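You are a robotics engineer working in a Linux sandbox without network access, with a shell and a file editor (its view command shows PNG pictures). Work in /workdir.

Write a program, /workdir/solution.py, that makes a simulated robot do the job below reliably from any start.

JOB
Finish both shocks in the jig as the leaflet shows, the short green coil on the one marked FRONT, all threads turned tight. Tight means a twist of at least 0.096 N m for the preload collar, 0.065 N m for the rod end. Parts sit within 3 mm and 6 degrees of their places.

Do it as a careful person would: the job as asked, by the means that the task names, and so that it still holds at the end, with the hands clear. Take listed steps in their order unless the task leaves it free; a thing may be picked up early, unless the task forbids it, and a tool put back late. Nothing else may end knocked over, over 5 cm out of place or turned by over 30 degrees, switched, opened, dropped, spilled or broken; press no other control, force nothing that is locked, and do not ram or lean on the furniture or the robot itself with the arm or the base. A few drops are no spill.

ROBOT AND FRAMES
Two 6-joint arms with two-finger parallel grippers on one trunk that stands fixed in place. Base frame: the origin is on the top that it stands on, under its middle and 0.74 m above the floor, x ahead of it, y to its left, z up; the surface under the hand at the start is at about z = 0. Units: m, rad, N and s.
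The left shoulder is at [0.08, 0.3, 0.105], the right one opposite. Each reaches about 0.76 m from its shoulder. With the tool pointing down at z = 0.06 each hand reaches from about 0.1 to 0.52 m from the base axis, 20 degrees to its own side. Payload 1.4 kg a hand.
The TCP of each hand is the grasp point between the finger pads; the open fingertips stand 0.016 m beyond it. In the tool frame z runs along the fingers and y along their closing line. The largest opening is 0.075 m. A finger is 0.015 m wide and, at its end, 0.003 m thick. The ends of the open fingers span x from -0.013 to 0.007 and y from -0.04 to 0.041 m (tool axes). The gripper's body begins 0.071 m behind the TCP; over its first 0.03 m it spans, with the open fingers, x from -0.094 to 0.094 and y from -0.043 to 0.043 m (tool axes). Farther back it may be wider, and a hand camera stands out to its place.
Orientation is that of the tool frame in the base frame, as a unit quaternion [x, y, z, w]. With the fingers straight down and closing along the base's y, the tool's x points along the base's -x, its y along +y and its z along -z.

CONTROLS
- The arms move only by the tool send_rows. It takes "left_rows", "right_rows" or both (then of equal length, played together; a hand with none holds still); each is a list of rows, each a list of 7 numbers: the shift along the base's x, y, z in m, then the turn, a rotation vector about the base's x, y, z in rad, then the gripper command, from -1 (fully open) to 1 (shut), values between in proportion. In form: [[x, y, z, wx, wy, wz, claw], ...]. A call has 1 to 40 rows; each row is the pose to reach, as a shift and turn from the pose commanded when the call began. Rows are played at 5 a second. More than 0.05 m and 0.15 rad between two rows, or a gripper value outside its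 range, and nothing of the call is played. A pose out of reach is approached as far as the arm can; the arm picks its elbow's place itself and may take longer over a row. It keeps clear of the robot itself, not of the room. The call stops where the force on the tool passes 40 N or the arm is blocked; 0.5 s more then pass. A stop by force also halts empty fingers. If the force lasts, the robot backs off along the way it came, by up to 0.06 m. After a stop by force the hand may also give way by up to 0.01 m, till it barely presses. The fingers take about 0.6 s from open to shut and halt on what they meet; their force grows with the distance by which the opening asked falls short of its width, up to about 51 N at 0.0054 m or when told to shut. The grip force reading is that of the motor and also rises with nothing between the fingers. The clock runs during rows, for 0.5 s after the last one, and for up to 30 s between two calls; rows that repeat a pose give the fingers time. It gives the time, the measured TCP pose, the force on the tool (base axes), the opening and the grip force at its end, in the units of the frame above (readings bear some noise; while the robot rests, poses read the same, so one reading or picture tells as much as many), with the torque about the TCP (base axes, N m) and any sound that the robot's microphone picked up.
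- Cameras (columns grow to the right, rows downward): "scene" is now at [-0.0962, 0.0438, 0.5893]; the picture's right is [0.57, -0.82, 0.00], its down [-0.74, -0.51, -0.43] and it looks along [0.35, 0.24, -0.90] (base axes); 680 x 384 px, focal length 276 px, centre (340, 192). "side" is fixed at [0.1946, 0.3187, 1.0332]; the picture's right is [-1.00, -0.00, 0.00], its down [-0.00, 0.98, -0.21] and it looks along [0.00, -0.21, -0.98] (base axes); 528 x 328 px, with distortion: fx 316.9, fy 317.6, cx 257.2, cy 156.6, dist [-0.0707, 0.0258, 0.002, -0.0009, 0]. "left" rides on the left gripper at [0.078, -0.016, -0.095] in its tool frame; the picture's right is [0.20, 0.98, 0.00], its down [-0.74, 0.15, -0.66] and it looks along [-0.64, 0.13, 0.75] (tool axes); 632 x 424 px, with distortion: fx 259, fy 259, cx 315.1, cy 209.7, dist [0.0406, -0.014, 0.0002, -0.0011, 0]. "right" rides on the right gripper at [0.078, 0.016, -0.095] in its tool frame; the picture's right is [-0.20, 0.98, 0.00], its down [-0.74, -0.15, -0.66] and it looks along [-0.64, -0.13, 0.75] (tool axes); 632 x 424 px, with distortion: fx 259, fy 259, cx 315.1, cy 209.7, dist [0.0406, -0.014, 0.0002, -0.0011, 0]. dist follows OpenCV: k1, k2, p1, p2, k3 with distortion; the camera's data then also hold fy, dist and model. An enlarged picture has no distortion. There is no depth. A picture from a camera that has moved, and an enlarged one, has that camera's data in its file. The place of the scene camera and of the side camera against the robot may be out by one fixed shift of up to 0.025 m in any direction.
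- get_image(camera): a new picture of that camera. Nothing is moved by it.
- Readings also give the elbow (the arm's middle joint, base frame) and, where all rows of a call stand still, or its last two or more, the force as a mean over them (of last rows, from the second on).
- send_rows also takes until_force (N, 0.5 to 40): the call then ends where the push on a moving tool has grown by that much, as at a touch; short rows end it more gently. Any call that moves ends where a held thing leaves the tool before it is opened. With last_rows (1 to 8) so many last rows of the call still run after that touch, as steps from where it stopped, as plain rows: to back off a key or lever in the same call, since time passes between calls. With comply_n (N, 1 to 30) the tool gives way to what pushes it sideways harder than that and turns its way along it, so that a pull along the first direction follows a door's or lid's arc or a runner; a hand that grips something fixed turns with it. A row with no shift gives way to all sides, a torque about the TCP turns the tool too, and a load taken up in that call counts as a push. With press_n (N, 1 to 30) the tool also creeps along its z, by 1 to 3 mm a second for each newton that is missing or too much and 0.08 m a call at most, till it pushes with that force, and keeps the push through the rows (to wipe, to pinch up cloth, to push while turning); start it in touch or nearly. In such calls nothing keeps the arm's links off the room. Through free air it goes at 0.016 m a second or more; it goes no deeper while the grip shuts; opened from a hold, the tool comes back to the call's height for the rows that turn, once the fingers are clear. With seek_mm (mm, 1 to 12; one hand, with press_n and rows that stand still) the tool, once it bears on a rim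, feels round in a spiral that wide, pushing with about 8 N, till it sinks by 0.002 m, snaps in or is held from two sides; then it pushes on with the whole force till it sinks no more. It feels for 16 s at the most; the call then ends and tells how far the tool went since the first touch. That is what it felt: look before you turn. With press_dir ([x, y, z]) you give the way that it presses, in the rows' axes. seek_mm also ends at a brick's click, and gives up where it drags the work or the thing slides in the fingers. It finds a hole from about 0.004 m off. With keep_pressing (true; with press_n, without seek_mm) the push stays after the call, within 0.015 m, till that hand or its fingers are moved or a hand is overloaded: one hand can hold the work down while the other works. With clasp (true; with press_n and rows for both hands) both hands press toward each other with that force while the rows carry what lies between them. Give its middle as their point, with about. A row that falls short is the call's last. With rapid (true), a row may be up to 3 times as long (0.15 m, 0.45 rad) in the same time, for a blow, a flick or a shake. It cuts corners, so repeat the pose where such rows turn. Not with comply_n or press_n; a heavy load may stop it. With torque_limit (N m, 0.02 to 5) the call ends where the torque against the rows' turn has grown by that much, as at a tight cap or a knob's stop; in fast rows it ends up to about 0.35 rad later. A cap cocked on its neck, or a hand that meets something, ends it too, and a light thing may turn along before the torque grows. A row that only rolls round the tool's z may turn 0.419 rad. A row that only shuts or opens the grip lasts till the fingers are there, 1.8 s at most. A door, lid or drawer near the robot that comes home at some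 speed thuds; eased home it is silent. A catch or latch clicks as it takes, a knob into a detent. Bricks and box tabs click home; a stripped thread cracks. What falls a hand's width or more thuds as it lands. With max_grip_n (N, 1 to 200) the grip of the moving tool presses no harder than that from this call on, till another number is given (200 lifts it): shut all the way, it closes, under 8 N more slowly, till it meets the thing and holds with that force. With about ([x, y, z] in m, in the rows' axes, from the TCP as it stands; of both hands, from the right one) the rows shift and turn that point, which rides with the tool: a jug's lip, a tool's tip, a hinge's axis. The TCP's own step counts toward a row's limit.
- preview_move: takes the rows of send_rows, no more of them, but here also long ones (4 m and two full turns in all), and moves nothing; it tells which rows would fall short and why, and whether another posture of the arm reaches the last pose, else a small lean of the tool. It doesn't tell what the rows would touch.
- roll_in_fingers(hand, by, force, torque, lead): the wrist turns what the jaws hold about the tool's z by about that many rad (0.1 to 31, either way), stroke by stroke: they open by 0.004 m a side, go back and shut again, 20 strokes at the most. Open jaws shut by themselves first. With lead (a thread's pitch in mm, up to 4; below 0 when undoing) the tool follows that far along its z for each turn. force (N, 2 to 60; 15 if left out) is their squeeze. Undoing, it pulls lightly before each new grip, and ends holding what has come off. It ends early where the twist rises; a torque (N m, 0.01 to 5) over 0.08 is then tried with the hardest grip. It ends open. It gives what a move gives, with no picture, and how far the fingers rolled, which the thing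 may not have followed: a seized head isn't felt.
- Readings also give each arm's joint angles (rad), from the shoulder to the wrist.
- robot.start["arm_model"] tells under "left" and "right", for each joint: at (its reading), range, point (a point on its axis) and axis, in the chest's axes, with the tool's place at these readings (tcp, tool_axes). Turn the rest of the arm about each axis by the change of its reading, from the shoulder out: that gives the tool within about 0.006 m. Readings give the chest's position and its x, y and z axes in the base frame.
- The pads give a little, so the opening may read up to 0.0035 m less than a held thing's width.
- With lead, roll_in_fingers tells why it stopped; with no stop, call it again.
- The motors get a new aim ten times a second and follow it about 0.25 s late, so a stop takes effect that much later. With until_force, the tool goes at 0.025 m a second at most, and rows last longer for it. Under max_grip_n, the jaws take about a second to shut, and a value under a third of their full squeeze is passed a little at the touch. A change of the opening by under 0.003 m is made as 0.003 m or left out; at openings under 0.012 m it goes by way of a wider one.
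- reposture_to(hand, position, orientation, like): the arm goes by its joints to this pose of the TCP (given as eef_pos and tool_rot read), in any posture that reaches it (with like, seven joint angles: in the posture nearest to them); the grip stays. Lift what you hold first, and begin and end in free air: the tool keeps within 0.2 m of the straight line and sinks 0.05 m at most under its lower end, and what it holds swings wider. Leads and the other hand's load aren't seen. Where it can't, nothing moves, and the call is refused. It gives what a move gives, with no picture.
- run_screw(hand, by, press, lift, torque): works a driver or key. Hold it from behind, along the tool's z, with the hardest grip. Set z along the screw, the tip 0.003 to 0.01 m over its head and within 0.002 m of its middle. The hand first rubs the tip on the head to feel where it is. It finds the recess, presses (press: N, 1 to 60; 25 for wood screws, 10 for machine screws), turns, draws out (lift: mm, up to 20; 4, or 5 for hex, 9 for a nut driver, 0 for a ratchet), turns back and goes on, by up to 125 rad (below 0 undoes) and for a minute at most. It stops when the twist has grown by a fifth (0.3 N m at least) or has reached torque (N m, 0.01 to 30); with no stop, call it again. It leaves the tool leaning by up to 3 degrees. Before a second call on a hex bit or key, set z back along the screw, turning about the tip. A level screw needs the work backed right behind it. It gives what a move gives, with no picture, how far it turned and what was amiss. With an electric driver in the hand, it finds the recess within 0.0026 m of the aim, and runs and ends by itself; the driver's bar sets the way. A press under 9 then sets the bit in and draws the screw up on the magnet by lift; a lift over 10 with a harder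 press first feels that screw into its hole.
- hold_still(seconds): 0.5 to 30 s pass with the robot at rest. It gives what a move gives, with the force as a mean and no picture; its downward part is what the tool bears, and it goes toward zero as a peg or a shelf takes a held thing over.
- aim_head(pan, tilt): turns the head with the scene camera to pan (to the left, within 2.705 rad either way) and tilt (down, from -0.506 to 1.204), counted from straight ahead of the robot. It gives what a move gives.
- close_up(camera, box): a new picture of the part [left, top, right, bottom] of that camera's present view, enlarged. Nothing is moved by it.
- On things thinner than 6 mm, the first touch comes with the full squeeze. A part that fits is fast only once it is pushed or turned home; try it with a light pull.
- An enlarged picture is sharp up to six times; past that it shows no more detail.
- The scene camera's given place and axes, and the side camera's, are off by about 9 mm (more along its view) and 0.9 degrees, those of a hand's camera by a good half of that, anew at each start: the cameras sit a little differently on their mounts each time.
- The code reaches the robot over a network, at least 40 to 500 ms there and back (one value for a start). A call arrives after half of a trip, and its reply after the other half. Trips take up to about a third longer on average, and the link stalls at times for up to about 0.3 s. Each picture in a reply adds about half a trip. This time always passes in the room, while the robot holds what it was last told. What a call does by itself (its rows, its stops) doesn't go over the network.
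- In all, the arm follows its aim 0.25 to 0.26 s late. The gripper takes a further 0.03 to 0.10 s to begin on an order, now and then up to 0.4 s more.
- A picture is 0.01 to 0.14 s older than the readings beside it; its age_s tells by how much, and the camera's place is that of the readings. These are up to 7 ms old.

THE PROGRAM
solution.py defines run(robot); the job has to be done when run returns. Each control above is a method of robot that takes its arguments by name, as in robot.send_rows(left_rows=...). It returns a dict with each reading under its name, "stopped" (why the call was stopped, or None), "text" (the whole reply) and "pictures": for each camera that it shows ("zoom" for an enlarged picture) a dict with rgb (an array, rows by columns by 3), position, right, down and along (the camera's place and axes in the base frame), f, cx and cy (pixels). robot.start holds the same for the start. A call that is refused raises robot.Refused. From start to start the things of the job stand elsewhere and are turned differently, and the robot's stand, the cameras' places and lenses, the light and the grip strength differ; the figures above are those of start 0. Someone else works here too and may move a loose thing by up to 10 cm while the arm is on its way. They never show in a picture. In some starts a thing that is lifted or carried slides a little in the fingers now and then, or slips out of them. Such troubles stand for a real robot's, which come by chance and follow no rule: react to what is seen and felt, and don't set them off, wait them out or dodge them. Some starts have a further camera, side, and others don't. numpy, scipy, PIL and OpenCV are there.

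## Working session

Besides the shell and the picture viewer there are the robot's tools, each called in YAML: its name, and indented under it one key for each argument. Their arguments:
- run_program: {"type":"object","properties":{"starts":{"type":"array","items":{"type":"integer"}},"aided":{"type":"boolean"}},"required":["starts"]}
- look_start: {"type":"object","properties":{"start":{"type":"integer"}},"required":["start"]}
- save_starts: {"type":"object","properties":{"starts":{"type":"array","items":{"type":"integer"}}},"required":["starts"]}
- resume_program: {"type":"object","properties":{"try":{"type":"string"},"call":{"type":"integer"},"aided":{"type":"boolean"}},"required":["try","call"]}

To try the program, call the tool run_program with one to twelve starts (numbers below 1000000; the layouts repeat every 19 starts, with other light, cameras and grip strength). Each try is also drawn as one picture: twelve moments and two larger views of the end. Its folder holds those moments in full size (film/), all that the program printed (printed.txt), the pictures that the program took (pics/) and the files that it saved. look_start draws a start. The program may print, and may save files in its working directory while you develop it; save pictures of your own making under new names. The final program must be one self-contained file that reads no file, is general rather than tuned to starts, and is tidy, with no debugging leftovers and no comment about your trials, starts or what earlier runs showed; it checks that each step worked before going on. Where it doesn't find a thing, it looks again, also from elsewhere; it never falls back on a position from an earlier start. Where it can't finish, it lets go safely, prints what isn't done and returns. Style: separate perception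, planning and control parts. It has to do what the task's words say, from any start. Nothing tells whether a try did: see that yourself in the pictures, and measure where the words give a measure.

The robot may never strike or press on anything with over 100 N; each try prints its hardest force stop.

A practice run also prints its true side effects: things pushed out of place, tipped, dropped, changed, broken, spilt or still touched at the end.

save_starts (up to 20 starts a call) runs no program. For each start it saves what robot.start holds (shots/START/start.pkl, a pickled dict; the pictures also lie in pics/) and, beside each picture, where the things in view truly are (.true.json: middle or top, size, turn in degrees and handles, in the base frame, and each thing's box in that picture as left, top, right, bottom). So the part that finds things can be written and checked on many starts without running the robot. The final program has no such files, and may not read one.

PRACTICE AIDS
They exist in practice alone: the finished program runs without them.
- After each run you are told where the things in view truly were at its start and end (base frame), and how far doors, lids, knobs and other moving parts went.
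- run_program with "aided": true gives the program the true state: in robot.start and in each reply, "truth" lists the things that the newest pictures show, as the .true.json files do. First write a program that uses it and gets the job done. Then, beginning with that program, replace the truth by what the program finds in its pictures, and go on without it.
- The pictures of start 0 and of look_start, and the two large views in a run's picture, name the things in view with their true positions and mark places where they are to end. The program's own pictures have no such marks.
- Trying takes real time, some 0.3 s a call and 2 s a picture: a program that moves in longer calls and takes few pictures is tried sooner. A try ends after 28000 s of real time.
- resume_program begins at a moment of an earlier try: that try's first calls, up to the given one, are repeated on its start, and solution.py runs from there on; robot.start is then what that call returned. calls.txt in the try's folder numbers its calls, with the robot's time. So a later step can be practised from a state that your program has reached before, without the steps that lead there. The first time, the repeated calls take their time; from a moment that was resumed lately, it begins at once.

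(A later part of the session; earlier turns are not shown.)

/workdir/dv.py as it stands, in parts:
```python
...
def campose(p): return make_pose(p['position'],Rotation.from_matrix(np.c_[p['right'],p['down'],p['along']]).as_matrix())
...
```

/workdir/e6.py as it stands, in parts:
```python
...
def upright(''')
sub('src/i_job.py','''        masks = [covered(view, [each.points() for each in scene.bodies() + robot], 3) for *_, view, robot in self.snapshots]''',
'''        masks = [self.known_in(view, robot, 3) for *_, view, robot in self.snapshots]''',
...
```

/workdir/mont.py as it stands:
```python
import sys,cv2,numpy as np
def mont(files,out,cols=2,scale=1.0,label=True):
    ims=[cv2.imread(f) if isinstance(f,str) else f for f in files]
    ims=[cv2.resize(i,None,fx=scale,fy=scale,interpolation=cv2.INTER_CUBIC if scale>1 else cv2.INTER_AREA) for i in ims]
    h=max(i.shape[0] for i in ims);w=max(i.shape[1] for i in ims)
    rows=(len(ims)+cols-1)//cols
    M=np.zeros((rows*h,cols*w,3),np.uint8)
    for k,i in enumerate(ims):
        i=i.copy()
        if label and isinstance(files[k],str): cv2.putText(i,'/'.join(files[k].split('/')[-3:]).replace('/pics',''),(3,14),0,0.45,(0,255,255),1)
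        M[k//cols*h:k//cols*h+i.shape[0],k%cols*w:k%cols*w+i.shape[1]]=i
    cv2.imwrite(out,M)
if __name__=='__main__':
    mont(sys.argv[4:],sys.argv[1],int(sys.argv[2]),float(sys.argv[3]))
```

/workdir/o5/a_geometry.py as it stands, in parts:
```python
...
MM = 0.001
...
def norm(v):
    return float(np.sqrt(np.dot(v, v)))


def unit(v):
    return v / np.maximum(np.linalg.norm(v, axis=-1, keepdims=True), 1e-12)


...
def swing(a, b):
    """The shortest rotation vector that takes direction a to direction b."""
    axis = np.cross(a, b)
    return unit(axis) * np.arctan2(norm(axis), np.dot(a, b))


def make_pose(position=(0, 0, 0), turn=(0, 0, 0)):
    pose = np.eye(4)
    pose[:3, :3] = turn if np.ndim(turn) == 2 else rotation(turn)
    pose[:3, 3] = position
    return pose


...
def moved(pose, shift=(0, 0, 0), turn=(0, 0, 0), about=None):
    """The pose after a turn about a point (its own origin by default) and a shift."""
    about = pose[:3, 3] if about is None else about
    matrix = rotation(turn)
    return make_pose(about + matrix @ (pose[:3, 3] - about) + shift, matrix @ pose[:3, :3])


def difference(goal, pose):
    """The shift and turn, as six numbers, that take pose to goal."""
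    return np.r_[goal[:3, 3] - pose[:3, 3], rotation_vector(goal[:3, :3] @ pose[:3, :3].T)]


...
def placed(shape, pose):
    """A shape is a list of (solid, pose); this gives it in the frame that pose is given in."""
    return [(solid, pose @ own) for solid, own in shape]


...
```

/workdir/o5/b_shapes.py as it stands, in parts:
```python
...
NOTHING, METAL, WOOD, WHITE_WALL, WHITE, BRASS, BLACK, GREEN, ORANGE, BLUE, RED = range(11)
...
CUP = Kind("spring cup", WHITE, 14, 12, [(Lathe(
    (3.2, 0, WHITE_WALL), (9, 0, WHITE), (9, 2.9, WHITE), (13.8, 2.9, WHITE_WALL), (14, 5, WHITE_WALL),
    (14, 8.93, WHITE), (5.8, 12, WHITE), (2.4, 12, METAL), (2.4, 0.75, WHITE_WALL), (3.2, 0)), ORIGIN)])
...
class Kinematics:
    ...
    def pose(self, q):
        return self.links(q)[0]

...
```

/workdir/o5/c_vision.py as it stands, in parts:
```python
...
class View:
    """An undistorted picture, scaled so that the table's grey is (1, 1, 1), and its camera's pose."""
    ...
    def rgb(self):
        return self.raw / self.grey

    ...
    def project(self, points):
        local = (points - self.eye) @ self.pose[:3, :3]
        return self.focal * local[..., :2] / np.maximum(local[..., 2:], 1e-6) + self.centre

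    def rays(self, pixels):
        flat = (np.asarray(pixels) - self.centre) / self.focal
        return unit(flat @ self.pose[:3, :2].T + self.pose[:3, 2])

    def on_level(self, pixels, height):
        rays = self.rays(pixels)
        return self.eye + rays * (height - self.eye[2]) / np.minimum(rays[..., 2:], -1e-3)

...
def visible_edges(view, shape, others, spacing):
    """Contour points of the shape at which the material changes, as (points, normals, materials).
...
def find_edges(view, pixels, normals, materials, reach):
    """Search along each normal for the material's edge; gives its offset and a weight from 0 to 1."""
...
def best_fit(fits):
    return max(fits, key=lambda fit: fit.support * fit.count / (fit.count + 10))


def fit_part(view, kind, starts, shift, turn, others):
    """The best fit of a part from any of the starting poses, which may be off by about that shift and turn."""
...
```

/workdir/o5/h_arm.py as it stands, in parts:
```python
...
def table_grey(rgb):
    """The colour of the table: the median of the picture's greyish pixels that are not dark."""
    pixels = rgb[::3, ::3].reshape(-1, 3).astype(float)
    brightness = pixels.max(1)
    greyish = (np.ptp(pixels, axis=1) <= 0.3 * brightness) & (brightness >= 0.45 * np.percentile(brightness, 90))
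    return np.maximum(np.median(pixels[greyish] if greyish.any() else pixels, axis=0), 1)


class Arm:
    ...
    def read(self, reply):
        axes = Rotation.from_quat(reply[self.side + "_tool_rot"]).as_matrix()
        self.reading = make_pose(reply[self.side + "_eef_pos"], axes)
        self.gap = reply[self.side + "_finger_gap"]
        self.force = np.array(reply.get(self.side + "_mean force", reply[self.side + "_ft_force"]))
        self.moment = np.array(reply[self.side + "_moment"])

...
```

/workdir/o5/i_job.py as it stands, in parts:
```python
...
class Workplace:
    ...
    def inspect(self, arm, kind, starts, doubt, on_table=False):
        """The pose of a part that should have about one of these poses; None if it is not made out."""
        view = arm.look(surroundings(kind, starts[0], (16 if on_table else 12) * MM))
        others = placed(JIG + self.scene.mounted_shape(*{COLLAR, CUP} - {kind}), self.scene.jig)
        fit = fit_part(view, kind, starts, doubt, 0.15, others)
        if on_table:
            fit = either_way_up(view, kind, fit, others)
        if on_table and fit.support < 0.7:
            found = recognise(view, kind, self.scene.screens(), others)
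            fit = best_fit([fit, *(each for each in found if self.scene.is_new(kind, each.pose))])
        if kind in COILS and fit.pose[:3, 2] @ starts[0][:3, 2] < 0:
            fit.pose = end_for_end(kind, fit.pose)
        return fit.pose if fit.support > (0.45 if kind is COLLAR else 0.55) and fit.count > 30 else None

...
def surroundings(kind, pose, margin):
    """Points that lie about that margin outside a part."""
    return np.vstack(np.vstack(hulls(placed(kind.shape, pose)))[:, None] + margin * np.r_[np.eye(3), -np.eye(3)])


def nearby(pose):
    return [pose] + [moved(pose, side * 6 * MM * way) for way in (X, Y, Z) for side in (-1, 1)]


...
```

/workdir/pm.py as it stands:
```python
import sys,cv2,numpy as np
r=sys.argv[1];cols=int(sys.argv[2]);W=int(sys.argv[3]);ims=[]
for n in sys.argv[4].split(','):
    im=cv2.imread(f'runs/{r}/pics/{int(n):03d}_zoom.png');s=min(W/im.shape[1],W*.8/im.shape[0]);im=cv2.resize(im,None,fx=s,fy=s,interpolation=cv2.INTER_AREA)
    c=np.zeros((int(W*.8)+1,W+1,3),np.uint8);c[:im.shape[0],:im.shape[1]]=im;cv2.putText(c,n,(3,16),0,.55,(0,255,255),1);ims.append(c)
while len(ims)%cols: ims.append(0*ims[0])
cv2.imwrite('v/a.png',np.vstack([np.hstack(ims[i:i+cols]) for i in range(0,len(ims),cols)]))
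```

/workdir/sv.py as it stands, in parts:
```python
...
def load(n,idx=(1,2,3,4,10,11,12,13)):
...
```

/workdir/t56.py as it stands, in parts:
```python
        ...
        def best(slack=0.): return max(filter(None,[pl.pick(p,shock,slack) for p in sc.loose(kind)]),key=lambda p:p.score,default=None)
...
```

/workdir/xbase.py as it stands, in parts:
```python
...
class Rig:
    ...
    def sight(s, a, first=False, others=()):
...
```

View /workdir/v/b.png

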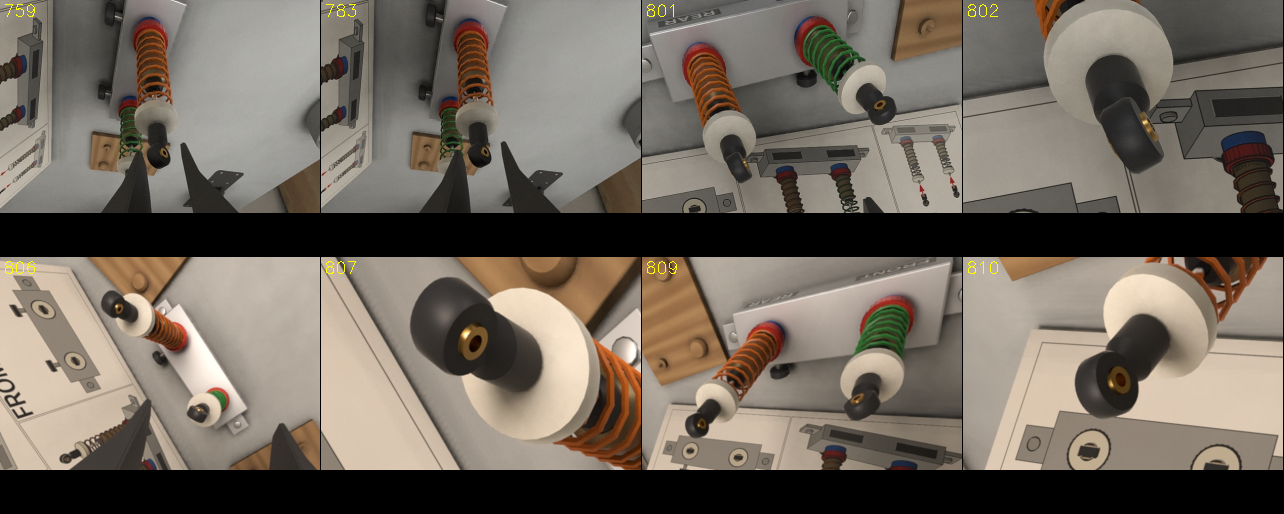

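View /workdir/runs/047_start15007/film.png

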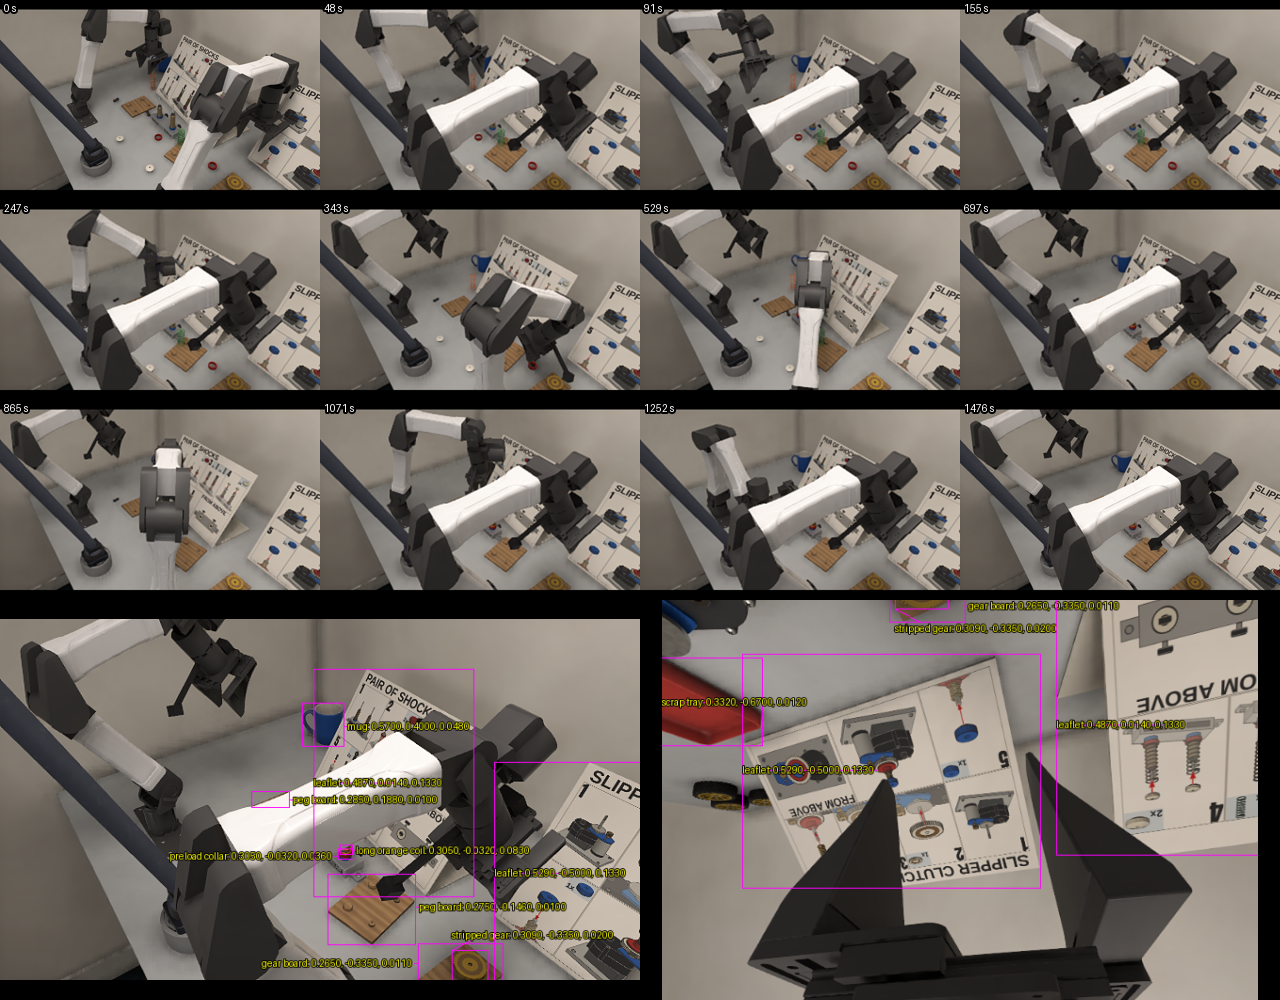

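```bash
cd /workdir; python3 pm.py 047_start15007 8 160 476,480,486,491,495,502,506,510,513,518,520,522,528,531,535,546; cp v/a.png v/b.png; python3 pm.py 047_start223 8 160 464,468,472,476,480,484,489,493,500,504,506,509,515,518,523,533; cp v/a.png v/c.png; L=$(ls runs/047_start908071/pics | grep zoom.png | sed 's/_zoom.png//' | sort -n | tail -32 | head -24| tr '\n' ',' | sed 's/,$//'); python3 pm.py 047_start908071 8 160 $L; python3 -c "
import cv2,numpy as np
cv2.imwrite('v/a.png',np.vstack([cv2.imread(f'v/{n}.png') for n in 'bca']))"
```

```text
(no output)
```

View /workdir/v/a.png

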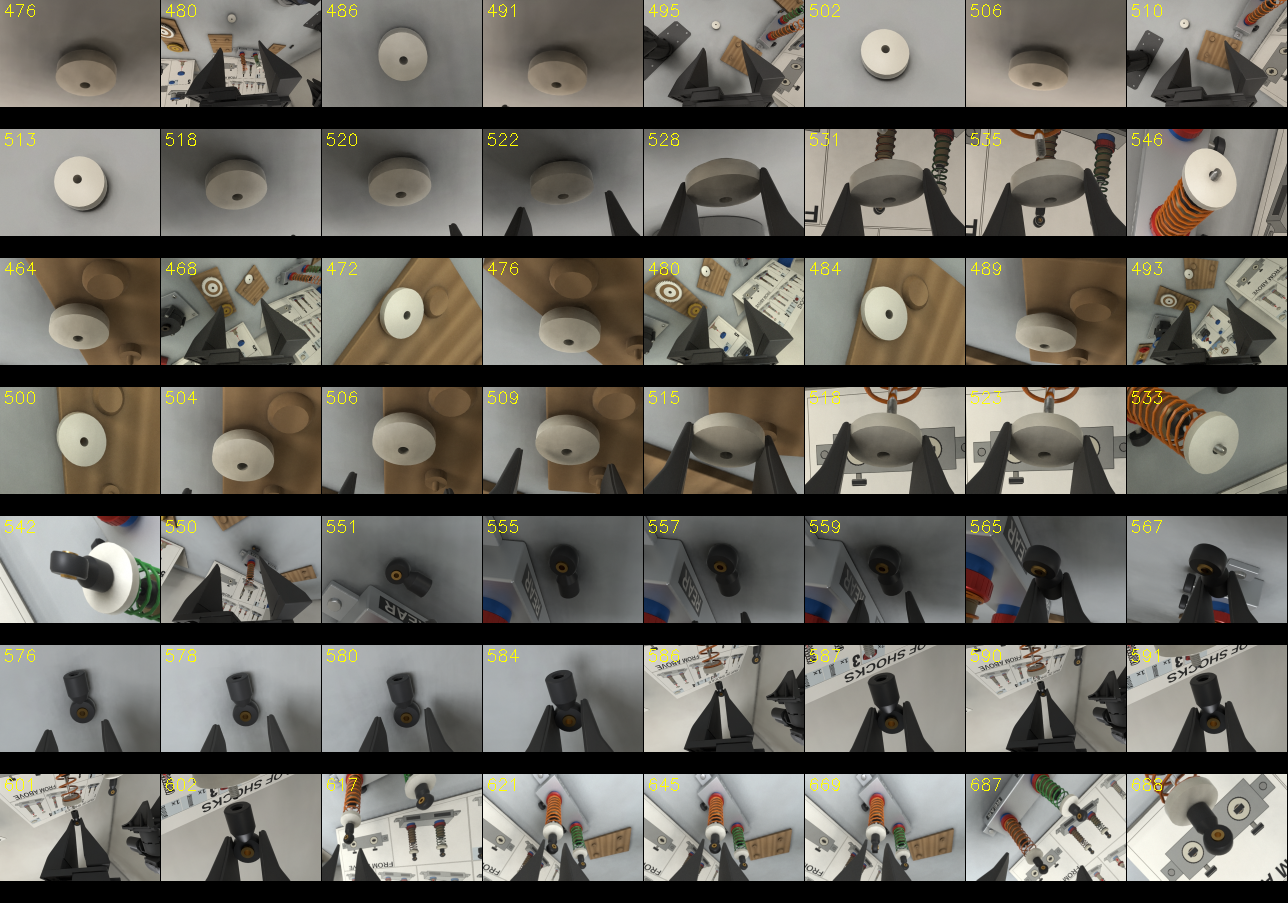

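```bash
cd /workdir; cp solution.py final_v1.py; cat src/h_arm.py; cat ls.py; cat runs/047_start15007/pics/476_zoom.json; cat mk.sh
```

```text
# =============================================================================
# Control: one arm
# =============================================================================

FRICTION_LAG = np.array([4.0, 4.5, 4.5, 6.0, 6.0, 5.0]) / 1000
DITHER = np.array([1, -0.85, 0.7, -0.6, 0.5, -0.4, 0.3, -0.15, 0])


def camera_pose(picture):
    axes = np.c_[picture["right"], picture["down"], picture["along"]]
    return make_pose(picture["position"], Rotation.from_matrix(axes).as_matrix())


class Camera:
    """Takes enlarged pictures of chosen points."""

    def __init__(self, robot, name):
        self.robot, self.name = robot, name
        self.full = robot.start["pictures"][name]
        self.grey = table_grey(self.full["rgb"])

    def frame(self, pose, points):
        """The box of the full picture that holds the points; the whole picture without points."""
        size = np.array(self.full["rgb"].shape[1::-1])
        if points is None:
            return [0, 0, int(size[0]), int(size[1])]
        local = transform(inverse(pose), points)
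        pixels = self.full["f"] * local[:, :2] / np.maximum(local[:, 2:], 0.01) + (self.full["cx"], self.full["cy"])
        low, high = np.clip(pixels.min(0), 0, size), np.clip(pixels.max(0), 0, size)
        half = size / 2 * max(((high - low) / size).max(), 1 / 6)
        middle = np.clip((low + high) / 2, half, size - half)
        return [int(value) for value in np.r_[middle - half, middle + half]]

    def take(self, pose, points=None):
        return self.robot.close_up(camera=self.name, box=self.frame(pose, points))["pictures"]["zoom"]


def table_grey(rgb):
    """The colour of the table: the median of the picture's greyish pixels that are not dark."""
    pixels = rgb[::3, ::3].reshape(-1, 3).astype(float)
    brightness = pixels.max(1)
    greyish = (np.ptp(pixels, axis=1) <= 0.3 * brightness) & (brightness >= 0.45 * np.percentile(brightness, 90))
    return np.maximum(np.median(pixels[greyish] if greyish.any() else pixels, axis=0), 1)


class Arm:
    """Moves one arm in true joint angles and poses, allowing for its errors and its friction."""

    def __init__(self, robot, side):
        self.robot, self.side = robot, side
        self.kinematics = Kinematics(robot.start["arm_model"][side], np.round(robot.start["chest position"], 3))
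        self.camera = Camera(robot, side)
        self.read(robot.start)
        self.model = HandModel(self.kinematics, inverse(self.reading) @ camera_pose(self.camera.full))
        self.command = self.reading
        self.opening = MAX_GAP
        self.held = self.pick = None
        self.is_caught = False

    def read(self, reply):
        axes = Rotation.from_quat(reply[self.side + "_tool_rot"]).as_matrix()
        self.reading = make_pose(reply[self.side + "_eef_pos"], axes)
        self.gap = reply[self.side + "_finger_gap"]
        self.force = np.array(reply.get(self.side + "_mean force", reply[self.side + "_ft_force"]))
        self.moment = np.array(reply[self.side + "_moment"])

    @property
    def motors(self):
        return self.kinematics.joints(self.reading)

    @property
    def joints(self):
        motors = self.motors
        return motors + self.model.offsets(motors)

    @property
    def pose(self):
        return self.kinematics.pose(self.joints)

    def to_motors(self, joints):
        return joints - self.model.offsets(joints - self.model.errors[6:12])

    def margin(self, joints):
        return self.kinematics.margin(joints - self.model.errors[6:12])

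    def solve(self, poses, slack=0.0):
        joints = self.kinematics.joints(np.asarray(poses))
        if np.min(self.margin(joints)) < -slack:
            raise OutOfReach
        return joints

    def send(self, motor_rows, **options):
        """Play motor angles, one row each unless a step is too long for one."""
        motor_rows = np.clip(motor_rows, self.kinematics.lower + 0.002, self.kinematics.upper - 0.002)
        poses = [self.command]
        for goal in self.kinematics.pose(motor_rows):
            poses += straight(poses[-1], goal, 0.048, 0.148)[1:]
        for first in range(1, len(poses), 40):
            batch = poses[first:first + 40]
            rows = [[*difference(pose, self.command).tolist(), float(1 - 2 * self.opening / MAX_GAP)] for pose in batch]
            try:
                reply = self.robot.send_rows(**{self.side + "_rows": rows}, **options)
            except self.robot.Refused as refusal:
                raise Setback(f"the move was refused: {refusal}") from None
            self.read(reply)
            self.command = batch[-1]
            self.check(reply)

    def check(self, reply):
        """Make sure that the arm has followed its command; if not, it is to stay where it is."""
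        short = difference(self.command, self.reading)
        self.is_caught = not reply["stopped"] and short[2] > 22 * MM and self.force[2] < -5
        if reply["stopped"] or self.is_caught:
            self.command = self.reading
            raise Setback(reply["stopped"] or "the hand is caught on something")
        if "out of reach" in reply["text"]:
            self.command = self.reading
            if norm(short[:3]) > 10 * MM or norm(short[3:]) > 0.05:
                raise OutOfReach

    def rows_through(self, corners, speed=1.0):
        """Motor rows from the present command through true joint angles, easing in and out."""
        path = np.array([self.kinematics.joints(self.command)] + [self.to_motors(q) for q in corners])
        path = np.vstack([np.linspace(a, b, 12, endpoint=False) for a, b in zip(path, path[1:])] + [path[-1]])
        poses = self.kinematics.pose(path)
        effort = np.max([np.linalg.norm(np.diff(poses[:, :3, 3], axis=0), axis=1) / 0.04,
                         np.linalg.norm(np.diff(poses[:, :3, :3], axis=0), axis=(1, 2)) / np.sqrt(2) / 0.14,
                         np.abs(np.diff(path, axis=0)).max(1) / 0.2], axis=0)
        progress = np.r_[0, np.cumsum(effort)] / speed
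        count = int(progress[-1]) + 2
        pace = np.r_[0.5, np.ones(count - 2), 0.4]
        stations = np.cumsum(pace) / pace.sum() * progress[-1]
        return np.array([np.interp(stations, progress, column) for column in path.T]).T

    def travel(self, corners, speed=1.0):
        rows = self.rows_through(corners, speed)
        self.send(np.vstack([rows, rows[-1]]))

    def rows_along(self, poses):
        """Motor rows to each pose after the first, ahead by the lag that friction causes."""
        motors = np.array([self.to_motors(q) for q in self.solve(poses, slack=0.1)])
        return motors[1:] + FRICTION_LAG * np.tanh(np.diff(motors, axis=0) / 0.001)

    def follow(self, poses, **options):
        self.send(self.rows_along([self.pose, *poses]), **options)

    def line(self, *corners, step=10 * MM):
        self.follow([pose for a, b in zip((self.pose, *corners), corners) for pose in straight(a, b, step, 0.12)[1:]])

    def rise(self, height):
        """Go straight up by this much, or as far as the arm reaches."""
        poses = np.array(straight(self.pose, moved(self.pose, height * Z), 10 * MM, 1)[1:])
        reachable = np.logical_and.accumulate(self.margin(self.kinematics.joints(poses)) > -0.03)
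        if reachable.any():
            self.follow(poses[reachable])

    def settle(self, goal, tolerance=0.8 * MM, tries=3):
        """Go to a pose close by, and shake the joints free of their friction until the tool is there."""
        motors = self.to_motors(self.solve(goal, slack=0.1))
        shake = motors + 2.2 * np.outer(DITHER, FRICTION_LAG * (1, 1, -1, 1, -1, 1))
        corrections = []
        for _ in range(tries):
            self.send(np.vstack([self.rows_along(straight(self.pose, goal, 8 * MM, 0.1))[:-1], shake]))
            error = difference(self.reading, self.command).reshape(2, 3)
            corrections.append(0.7 * np.clip(error, -0.006, 0.006))
            self.command = moved(self.command, *corrections[-1])
            if norm(error[0]) < tolerance:
                return
        if norm(error[0]) > 7 * MM:
            self.command = moved(self.command, *-sum(corrections))
            raise HeldUp

    def grip(self, opening, force=None):
        """Move the fingers; a part that turns between them as they shut may stop them once."""
        self.opening, options = opening, {} if force is None else {"max_grip_n": force}
        for _ in range(2):
            with contextlib.suppress(Setback):
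                self.send([self.kinematics.joints(self.command)] * 2, **options)
                break

    def release(self):
        self.held = None
        self.grip(min(self.gap + 12 * MM, MAX_GAP))

    def look(self, points=None):
        """An enlarged picture of the points from this hand's camera."""
        picture = self.camera.take(self.model.camera(self.motors), points)
        self.reading = camera_pose(picture) @ inverse(self.model.nominal_mount)
        return self.locate(View(picture, None, self.camera.grey))

    def locate(self, view):
        """Give a view that was just taken the camera's pose, and tell it what the hand hides."""
        view.pose = self.model.camera(self.motors)
        view.hidden = placed(finger_shape(self.gap) + PALM, self.pose)
        return view

exec(open('/workdir/dv.py').read())
import types,os
exec(open('/workdir/xtruth.py').read())
class U(pickle.Unpickler):
    def find_class(s,m,n): return globals()[n] if n in globals() and not m.startswith(('numpy','builtins','scipy')) else super().find_class(m,n)
def job(path): return U(open(path,'rb')).load()[0]
def snaps(r,s):
    out=[]
    for side,m,n,pose,robot in s.snapshots:
        v=loadview(r,n);v.moved(pose@inverse(v.pose));v.robot=robot;out.append(v)
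    return out
def short(k): return k.name.split()[-2 if k in COILS else -1]
def plan_map(s,T=None):
    sc=s.scene;im=np.full((*MAP_SIZE,3),255,np.uint8)
    for c in sc.clutter: im[c.aside==0]=cv2.applyColorMap(np.uint8([[c.half[2]/0.14*255+30]]),cv2.COLORMAP_JET)[0,0]
    t=Scene(sc.calibration)
    if T: fill_scene(t,T)
    for O,col in ((t.bodies(),(0,0,0)),(sc.bodies(),(0,160,0))):
      for o in O: cv2.polylines(im,[cv2.convexHull(np.int32((o.points()-MAP_CORNER)[:,1::-1]*1000))],True,col,2)
    return im[::-1,::-1]
Planner.barred=[]
{"position": [0.2029, -0.0108, 0.0966], "right": [0.8602, -0.4829, -0.1637], "down": [-0.0258, -0.3618, 0.9319], "along": [-0.5092, -0.7974, -0.3237], "f": 1212.7, "cx": 248.7, "cy": 610.9, "age_s": 0.032}#!/bin/bash
cd /workdir; cat src/*.py devtail.py "$@" > solution.py; python3 -c "import ast;ast.parse(open('solution.py').read())"
```

```bash
cd /workdir; ls runs/047_start15007/pics | grep -v zoom | head; cat dv.py; cat runs/047_start15007/pics/{491,506,518}_zoom.json runs/047_start223/pics/{464,476,489,504}_zoom.json | sed 's/}/}\n/g'; ls runs | tr '\n' ' ' | tail -c 1500
```

```text
000_left.json
000_left.png
000_right.json
000_right.png
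000_scene.json
000_scene.png
000_side.json
000_side.png
import pickle,glob,sys,time
for f in sorted(glob.glob('/workdir/src/*.py')): exec(compile(open(f).read(),f,'exec'))
from mont import mont
np.set_printoptions(precision=2,suppress=True,linewidth=170)
SC=np.array([1000]*3+[180/np.pi]*3)
def campose(p): return make_pose(p['position'],Rotation.from_matrix(np.c_[p['right'],p['down'],p['along']]).as_matrix())
def draw(view,shape,others=(),k=1,img=None,col=(0,255,0),sp=3):
    if img is None: img=cv2.resize(np.clip(view.rgb[...,::-1]*140,0,255).astype(np.uint8),None,fx=k,fy=k,interpolation=cv2.INTER_CUBIC)
    if not len(shape): return img
    P,N,M=visible_edges(view,shape,[*others,*view.hidden],sp*norm(shape[0][1][:3,3]-view.eye)/view.focal)
    for u in (view.project(P)+0.5)*k-0.5: img[int(round(u[1])),int(round(u[0]))]=col
    return img
from scipy.spatial import cKDTree
def refine_geo(fn,G,free,groups,poses,spread,reach=3,expected=None,others=lambda k:(),damp=1.0):
    "groups: list of lists of views sharing one pose. fn(G,view)->shape"
    n=len(free);H=np.eye(n)*damp;b=np.zeros(n);res=[];back=[]
    for k,(vs,P) in enumerate(zip(groups,poses)):
        A=np.zeros((6+n,6+n));r=np.zeros(6+n)
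        for v in vs:
            sp=4*norm(P[:3,3]-v.eye)/v.focal
            pts,nr,mat=visible_edges(v,placed(fn(G,v),P),[*others(k),*v.hidden],sp)
            if len(pts)<5:continue
            u=v.project(pts);off,ql=find_edges(v,u,nr,mat,reach)
            Jg=np.zeros((len(u),n))
            for i,name in enumerate(free):
                G2=dict(G);G2[name]+=0.03;PP=[];TT=[]
                for so,po in placed(fn(G2,v),P):
                    a,t=so.contours((v.eye-po[:3,3])@po[:3,:3],sp);PP.append(transform(po,a));TT.append(t@po[:3,:3].T)
                PP=np.vstack(PP);d,j=cKDTree(PP).query(pts)
                Jg[:,i]=((v.project(PP[j])-u)*nr).sum(1)/0.03*(d<0.1*MM)
            Jf=np.c_[edge_jacobian(v,pts,nr,P[:3,3]),Jg];w=ql/(1+(off/max(0.8,reach/3))**2)**2
            A+=Jf.T*w@Jf;r+=Jf.T@(w*off);res.append(np.c_[off,ql,mat])
        pr=np.diag(1/np.square(spread));A[:6,:6]+=pr
        if expected is not None:r[:6]+=pr@difference(expected[k],P)
        S=np.linalg.solve(A[:6,:6],np.c_[A[:6,6:],r[:6]]);back.append(S)
        H+=A[6:,6:]-A[6:,:6]@S[:,:-1];b+=r[6:]-A[6:,:6]@S[:,-1]
    d=np.linalg.solve(H,b);G=dict(G)
    for i,name in enumerate(free):G[name]=round(float(G[name]+d[i]),3)
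    poses=[moved(P,*(S[:,-1]-S[:,:-1]@d).reshape(2,3)) for P,S in zip(poses,back)]
    res=np.vstack(res)
    print({int(m):(len(x),round(float(np.mean(x[:,1]>0.25)),2),round(float(np.median(x[x[:,1]>0.25,0])),2),round(float(np.median(abs(x[x[:,1]>0.25,0]))),2)) for m in np.unique(res[:,2]) for x in [res[res[:,2]==m]]})
    return G,poses
def loadview(run,n):
    d=pickle.load(open(f'{run}/views/{n:03d}.pkl','rb'));d['rgb']=cv2.imread(f'{run}/views/{n:03d}.png')[...,::-1]
    v=View(d,d['pose'],d['grey']);v.d=d;v.n=n
    if 'tool' in d:v.tool=d['tool'];v.hidden=placed(finger_shape(d['gap'])+PALM,d['tool'])
    return v
{"position": [0.1683, 0.0057, 0.0974], "right": [0.9737, -0.1584, -0.1637], "down": [0.0928, -0.3802, 0.9202], "along": [-0.2079, -0.9112, -0.3555], "f": 1211.7, "cx": 244.1, "cy": 583.1, "age_s": 0.056}
{"position": [0.127, 0.0105, 0.0739], "right": [0.9756, 0.1541, -0.1565], "down": [0.1817, -0.1658, 0.9693], "along": [0.1235, -0.974, -0.1897], "f": 1139.8, "cx": 250.6, "cy": 617.1, "age_s": 0.051}
{"position": [0.2224, -0.194, 0.0954], "right": [-0.6401, -0.7611, 0.1049], "down": [-0.1663, 0.2705, 0.9483], "along": [-0.75, 0.5896, -0.2997], "f": 1217.0, "cx": 364.9, "cy": 610.1, "age_s": 0.021}
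{"position": [0.2327, 0.0012, 0.1072], "right": [0.983, 0.1705, -0.0687], "down": [0.1251, -0.3464, 0.9297], "along": [0.1347, -0.9224, -0.3618], "f": 1345.8, "cx": 285.2, "cy": 624.6, "age_s": 0.033}
{"position": [0.2722, -0.0033, 0.1032], "right": [0.9805, -0.1773, -0.084], "down": [0.0123, -0.372, 0.9282], "along": [-0.1959, -0.9112, -0.3626], "f": 1328.3, "cx": 288.2, "cy": 619.2, "age_s": 0.033}
{"position": [0.1896, -0.0073, 0.079], "right": [0.8656, 0.4912, -0.097], "down": [0.1688, -0.1038, 0.9802], "along": [0.4714, -0.8648, -0.1728], "f": 1273.8, "cx": 289.2, "cy": 648.2, "age_s": 0.018}
{"position": [0.1953, -0.0245, 0.1245], "right": [0.8596, 0.5094, -0.0415], "down": [0.2886, -0.4168, 0.8619], "along": [0.4218, -0.7528, -0.5053], "f": 1393.4, "cx": 292.0, "cy": 596.6, "age_s": 0.019}
```

```bash
cd /workdir; cat > t57.py <<'E'
exec(open('dv.py').read())
import json
def pic(r,n,side):
    d=json.load(open(f'runs/{r}/pics/{n:03d}_zoom.json'));d['rgb']=cv2.imread(f'runs/{r}/pics/{n:03d}_zoom.png')[...,::-1]
    return View(d,campose(d),table_grey(cv2.imread(f'runs/{r}/pics/000_{side}.png')[...,::-1]))
def show(v,kind,P):
    im=np.clip(v.rgb[...,::-1]*170,0,255).astype(np.uint8).copy();px=norm(P[:3,3]-v.eye)/v.focal
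    p,n,m=visible_edges(v,placed(kind.shape,P),v.hidden,5*px);u=v.project(p);o,q=find_edges(v,u,n,m,3)
    for a,b,c,mm in zip(u,o,q,m): cv2.circle(im,np.int32(a.round()),2,(255,0,0) if mm==METAL else (0,0,255) if c<=.25 else (0,255,0) if abs(b)<max(1.3,.16*MM/px) else (0,255,255),-1)
    return im
CASES=[('047_start15007',476,'left'),('047_start15007',491,'left'),('047_start15007',506,'left'),('047_start15007',518,'right'),('047_start223',464,'left'),('047_start223',476,'left'),('047_start223',489,'left'),('047_start223',504,'left')]
def true_fit(v):
    ray=v.rays(v.size/2)
    st=[make_pose(v.eye+d*ray+dz*Z,t)@make_pose(-6*MM*Z) for d in (.15,.17,.19,.21) for dz in (-.003,.003) for t in (0*X,.3*X,-.3*X,.3*Y,-.3*Y)]
    return fit_part(v,CUP,st,12*MM,.2,[])
if __name__=='__main__':
  ims=[];S={}
  for c in CASES:
    v=pic(*c);f=true_fit(v);S[c]=f.pose;print(c,v.grey,round(f.support,2),f.count,norm(f.pose[:3,3]-v.eye),f.pose[:3,2]);ims.append(show(v,CUP,f.pose)[130:400,150:480])
  pickle.dump(S,open('cupcases.pkl','wb'))
  mont(ims,'v/a.png',4,1.)
E
python3 t57.py
```

```text
('047_start15007', 476, 'left') [160. 147. 131.] 0.31 72 0.15960822455135001 [ 0.07 -0.03  1.  ]
('047_start15007', 491, 'left') [160. 147. 131.] 0.35 82 0.15786630371654747 [0.07 0.02 1.  ]
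('047_start15007', 506, 'left') [160. 147. 131.] 0.31 62 0.20549077150634004 [ 0.04 -0.22  0.97]
('047_start15007', 518, 'right') [141. 138. 133.] 0.94 230 0.1527985064700299 [ 0.03 -0.05  1.  ]
('047_start223', 464, 'left') [128. 128. 120.] 0.45 102 0.1847728766834992 [ 0.   -0.12  0.99]
('047_start223', 476, 'left') [128. 128. 120.] 0.29 66 0.18005135581921403 [ 0.06 -0.04  1.  ]
('047_start223', 489, 'left') [128. 128. 120.] 0.33 81 0.15951608793443772 [-0.04  0.04  1.  ]
('047_start223', 504, 'left') [128. 128. 120.] 0.43 112 0.16196036982701822 [-0.09  0.1   0.99]
```

View /workdir/v/a.png

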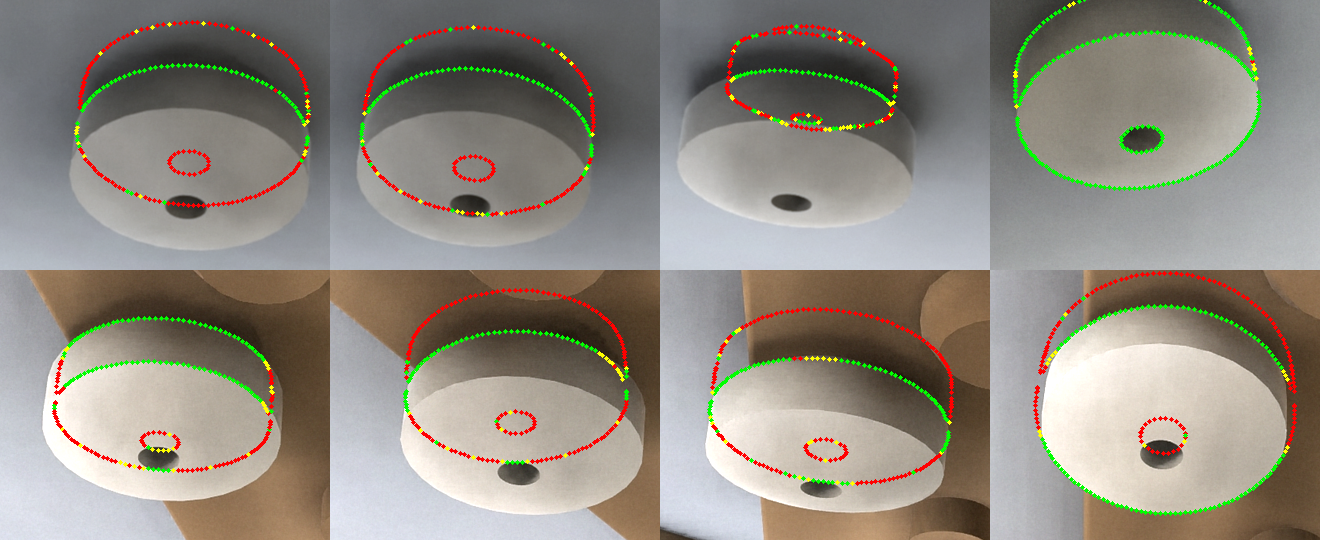

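```bash
cd /workdir; cat > t58.py <<'E'
__name__='x';exec(open('t57.py').read())
def expected(v,z):
    P=make_pose(v.on_level(v.size/2,z+.006)-.006*Z)
    for _ in range(5):
        u=v.project(surroundings(CUP,P,16*MM));m=(u.min(0)+u.max(0))/2
        P=moved(P,v.on_level(v.size/2,z+.006)-v.on_level(m,z+.006))
    return P
for c in CASES:
    v=pic(*c);P=expected(v,0 if '15007' in c[0] else .008);o=[]
    if '223' in c[0]: P=moved(P,turn=swing(Z,unit(np.array([-.25,-.14,1]))))
    for st in (nearby(P)[:5],nearby(P),nearby(P)+[moved(P,s*12*MM*Z) for s in (-1,1)]):
        t=time.time();f=fit_part(v,CUP,st,5*MM,.15,[]);o+=['%.2f'%f.support]
    print(c,o,difference(f.pose,P)*SC,P[:3,3]*1000,'%.1fs'%(time.time()-t))
E
python3 t58.py
```

```text
('047_start15007', 476, 'left') ['0.31', '0.31', '0.31'] [ 0.61 -8.69 -2.05  1.74  3.22 -0.  ] [ 136.42 -111.72    0.  ] 0.2s
('047_start15007', 491, 'left') ['0.32', '0.35', '0.84'] [-2.16 -5.86  5.82  0.18  3.68  0.  ] [ 142.14 -110.19    0.  ] 0.2s
('047_start15007', 506, 'left') ['0.26', '0.69', '0.69'] [ -1.9  -10.23   2.59   0.41   3.03  -0.  ] [ 142.49 -105.74    0.  ] 0.2s
('047_start15007', 518, 'right') ['0.94', '0.94', '0.94'] [ 4.57 -0.88  3.66  2.62  1.84 -0.  ] [ 123.67 -115.2     0.  ] 0.2s
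('047_start223', 464, 'left') ['0.94', '0.94', '0.94'] [  1.71 -13.74  -3.07  -6.72  12.93   0.13] [ 250.64 -117.09    8.  ] 0.2s
('047_start223', 476, 'left') ['0.97', '0.97', '0.97'] [  1.09 -15.65  -3.15  -6.84  12.98   0.11] [ 246.68 -115.55    8.  ] 0.2s
('047_start223', 489, 'left') ['0.14', '0.34', '0.34'] [-1.87 -1.25  6.82 -4.8  10.42  0.22] [ 247.65 -113.34    8.  ] 0.3s
('047_start223', 504, 'left') ['0.38', '0.38', '0.38'] [  3.76  -5.66  -0.14 -13.57   7.3   -2.41] [ 250.25 -118.52    8.  ] 0.3s
```

```bash
cd /workdir; cat > t59.py <<'E'
import sys,json,glob,cv2,numpy as np
from mont import mont
ims=[]
for r in sys.argv[1:]:
    F=sorted(glob.glob(f'runs/{r}/pics/*_zoom.json'),key=lambda f:int(f.split('/')[-1].split('_')[0]));D=[json.load(open(f)) for f in F]
    N=[int(f.split('/')[-1].split('_')[0]) for f in F]
    for i in range(1,len(F)):
        if D[i]['f']<275 and D[i-1]['f']>500 and D[i-1]['position'][2]<.2 and N[i]>90 and N[i]-N[i-1]>1 and N[i-1]-N[i-2]>1 and D[i]['position'][2]>.24:
            im=cv2.resize(cv2.imread(F[i-1].replace('json','png')),(210,141),interpolation=cv2.INTER_AREA);cv2.putText(im,f'{r[9:]}:{N[i-1]}>{N[i]}',(3,14),0,.45,(0,255,255),1);ims.append(im)
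print(len(ims));mont(ims,'v/a.png',6,1.)
E
python3 t59.py 046_start{214,215,217,218,220} 047_start{222,225,227,70123}
```

```text
1
```

View /workdir/v/a.png

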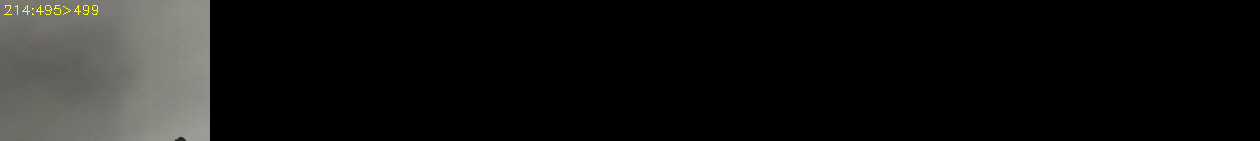

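```bash
cd /workdir; sed -i "s/        if D\[i\]\['f'\]<275 .*/        if D[i]['f']<275 and abs(D[i]['f']-D[0]['f'])<.05 and D[i-1]['f']>500 and N[i]>90 and N[i]-N[i-1]>1 and N[i-1]-N[i-2]>1 and N[i-1]-N[i-2]<9 and D[i-1]['f']<1450 and (N[i]-N[i-1]>2 or D[i]['along'][2]<-.8):/" t59.py; python3 t59.py 046_start{214,215,217,218,220} 047_start{222,225,227,70123}
```

```text
8
```

View /workdir/v/a.png

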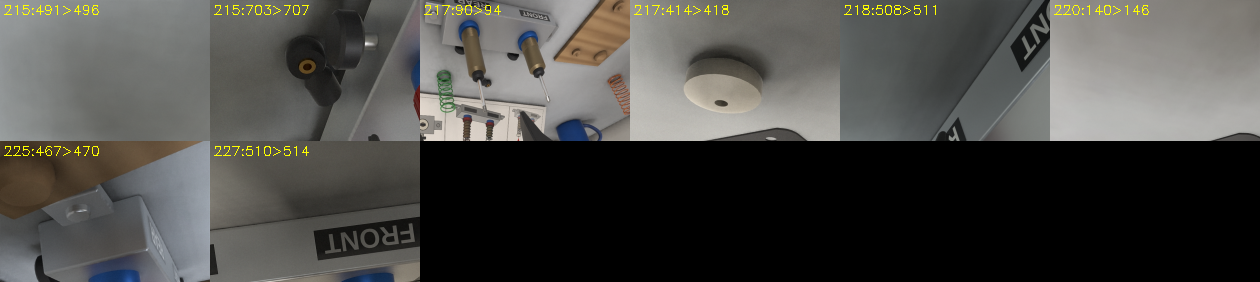

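```bash
cd /workdir; python3 - <<'E'
p='src/i_job.py';s=open(p).read()
a='''        fit = fit_part(view, kind, starts, doubt, 0.15, others)
        if on_table:
'''
b='''        fit = fit_part(view, kind, starts, doubt, 0.15, others)
        if on_table and kind is CUP and fit.support < 0.7:
            fit = best_fit([fit, fit_part(view, kind, across_the_view(view, starts[0]), doubt, 0.15, others)])
        if on_table:
'''
assert s.count(a)==1;s=s.replace(a,b)
a='''for way in (X, Y, Z) for side in (-1, 1)]
'''
b=a+'''

def across_the_view(view, pose):
    """Copies of a pose on a grid that lies square to the camera's line of sight."""
    steps = itertools.product(np.linspace(-12, 12, 7) * MM, repeat=2)
    return [moved(pose, view.pose[:3, :2] @ step) for step in steps]
'''
assert s.count(a)==1;s=s.replace(a,b)
open(p,'w').write(s)
E
cat > t60.py <<'E'
__name__='x';exec(open('t57.py').read())
def expected(v,full):
    ray=v.rays(v.size/2);best=None
    for d in np.arange(.1,.3,.002):
        P=make_pose(v.eye+d*ray-.006*Z)
        for _ in range(2):
            u=v.project(surroundings(CUP,P,16*MM));P=moved(P,v.pose[:3,:2]@(v.size/2-(u.min(0)+u.max(0))/2)*d/v.focal*.85)
        e=abs((np.ptp(u,axis=0)/v.size).max()-1)
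        if best is None or e<best[0]: best=e,P
    return best[1]
EMPTY=[('046_start214',495,'right'),('046_start215',491,'left'),('046_start218',508,'left'),('046_start220',140,'left'),('047_start225',467,'left'),('047_start227',510,'left'),('046_start215',703,'left')]
for c in CASES+[('046_start217',414,'left')]+EMPTY:
    v=pic(*c);P=expected(v,0);o=[]
    for st in (nearby(P)[:5],across_the_view(v,P)):
        t=time.time();f=fit_part(v,CUP,st,5*MM,.15,[]);o+=['%.2f'%f.support]
    print(c,o,(difference(f.pose,P)*SC).round(),'%.1fs'%(time.time()-t))
E
python3 t60.py; awk 'length>120{print FILENAME": "FNR}' src/*.py
```

```text
('047_start15007', 476, 'left') ['0.31', '0.90'] [ 2. -7.  6. -0.  4.  0.] 1.1s
('047_start15007', 491, 'left') ['0.32', '0.83'] [-2. -5.  7.  0.  4.  0.] 1.0s
('047_start15007', 506, 'left') ['0.26', '0.69'] [-3. -4.  7.  0.  3.  0.] 1.2s
('047_start15007', 518, 'right') ['0.93', '0.93'] [ 1.  2.  1.  3.  2. -0.] 1.0s
('047_start223', 464, 'left') ['0.33', '0.95'] [ 0. -5.  5.  1. -1. -0.] 1.2s
('047_start223', 476, 'left') ['0.33', '0.96'] [ 4. -2.  8.  1. -1.  0.] 0.8s
('047_start223', 489, 'left') ['0.32', '0.92'] [ 1. -2.  9.  1. -1.  0.] 1.0s
('047_start223', 504, 'left') ['0.90', '0.89'] [ 1. -1.  8.  1. -1.  0.] 1.1s
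('046_start217', 414, 'left') ['0.35', '0.83'] [-3. -0.  4. -1.  2. -0.] 1.3s
('046_start214', 495, 'right') ['0.10', '0.13'] [11.  6. -1. -2. -1.  0.] 1.2s
('046_start215', 491, 'left') ['0.02', '0.02'] [ -5.  -0. -12.  -1.   2.  -0.] 1.3s
('046_start218', 508, 'left') ['0.10', '0.13'] [ 8. -3. 12.  1.  9. -0.] 1.1s
('046_start220', 140, 'left') ['0.01', '0.05'] [ 10. -15.  12.  -0.   2.  -0.] 1.1s
('047_start225', 467, 'left') ['0.20', '0.26'] [-2. -1.  7.  6. -7. -0.] 1.2s
('047_start227', 510, 'left') ['0.28', '0.33'] [-5.  6. -1.  0. 15.  0.] 1.2s
('046_start215', 703, 'left') ['0.21', '0.27'] [-3. -4. -6.  0. -5.  0.] 1.0s
```

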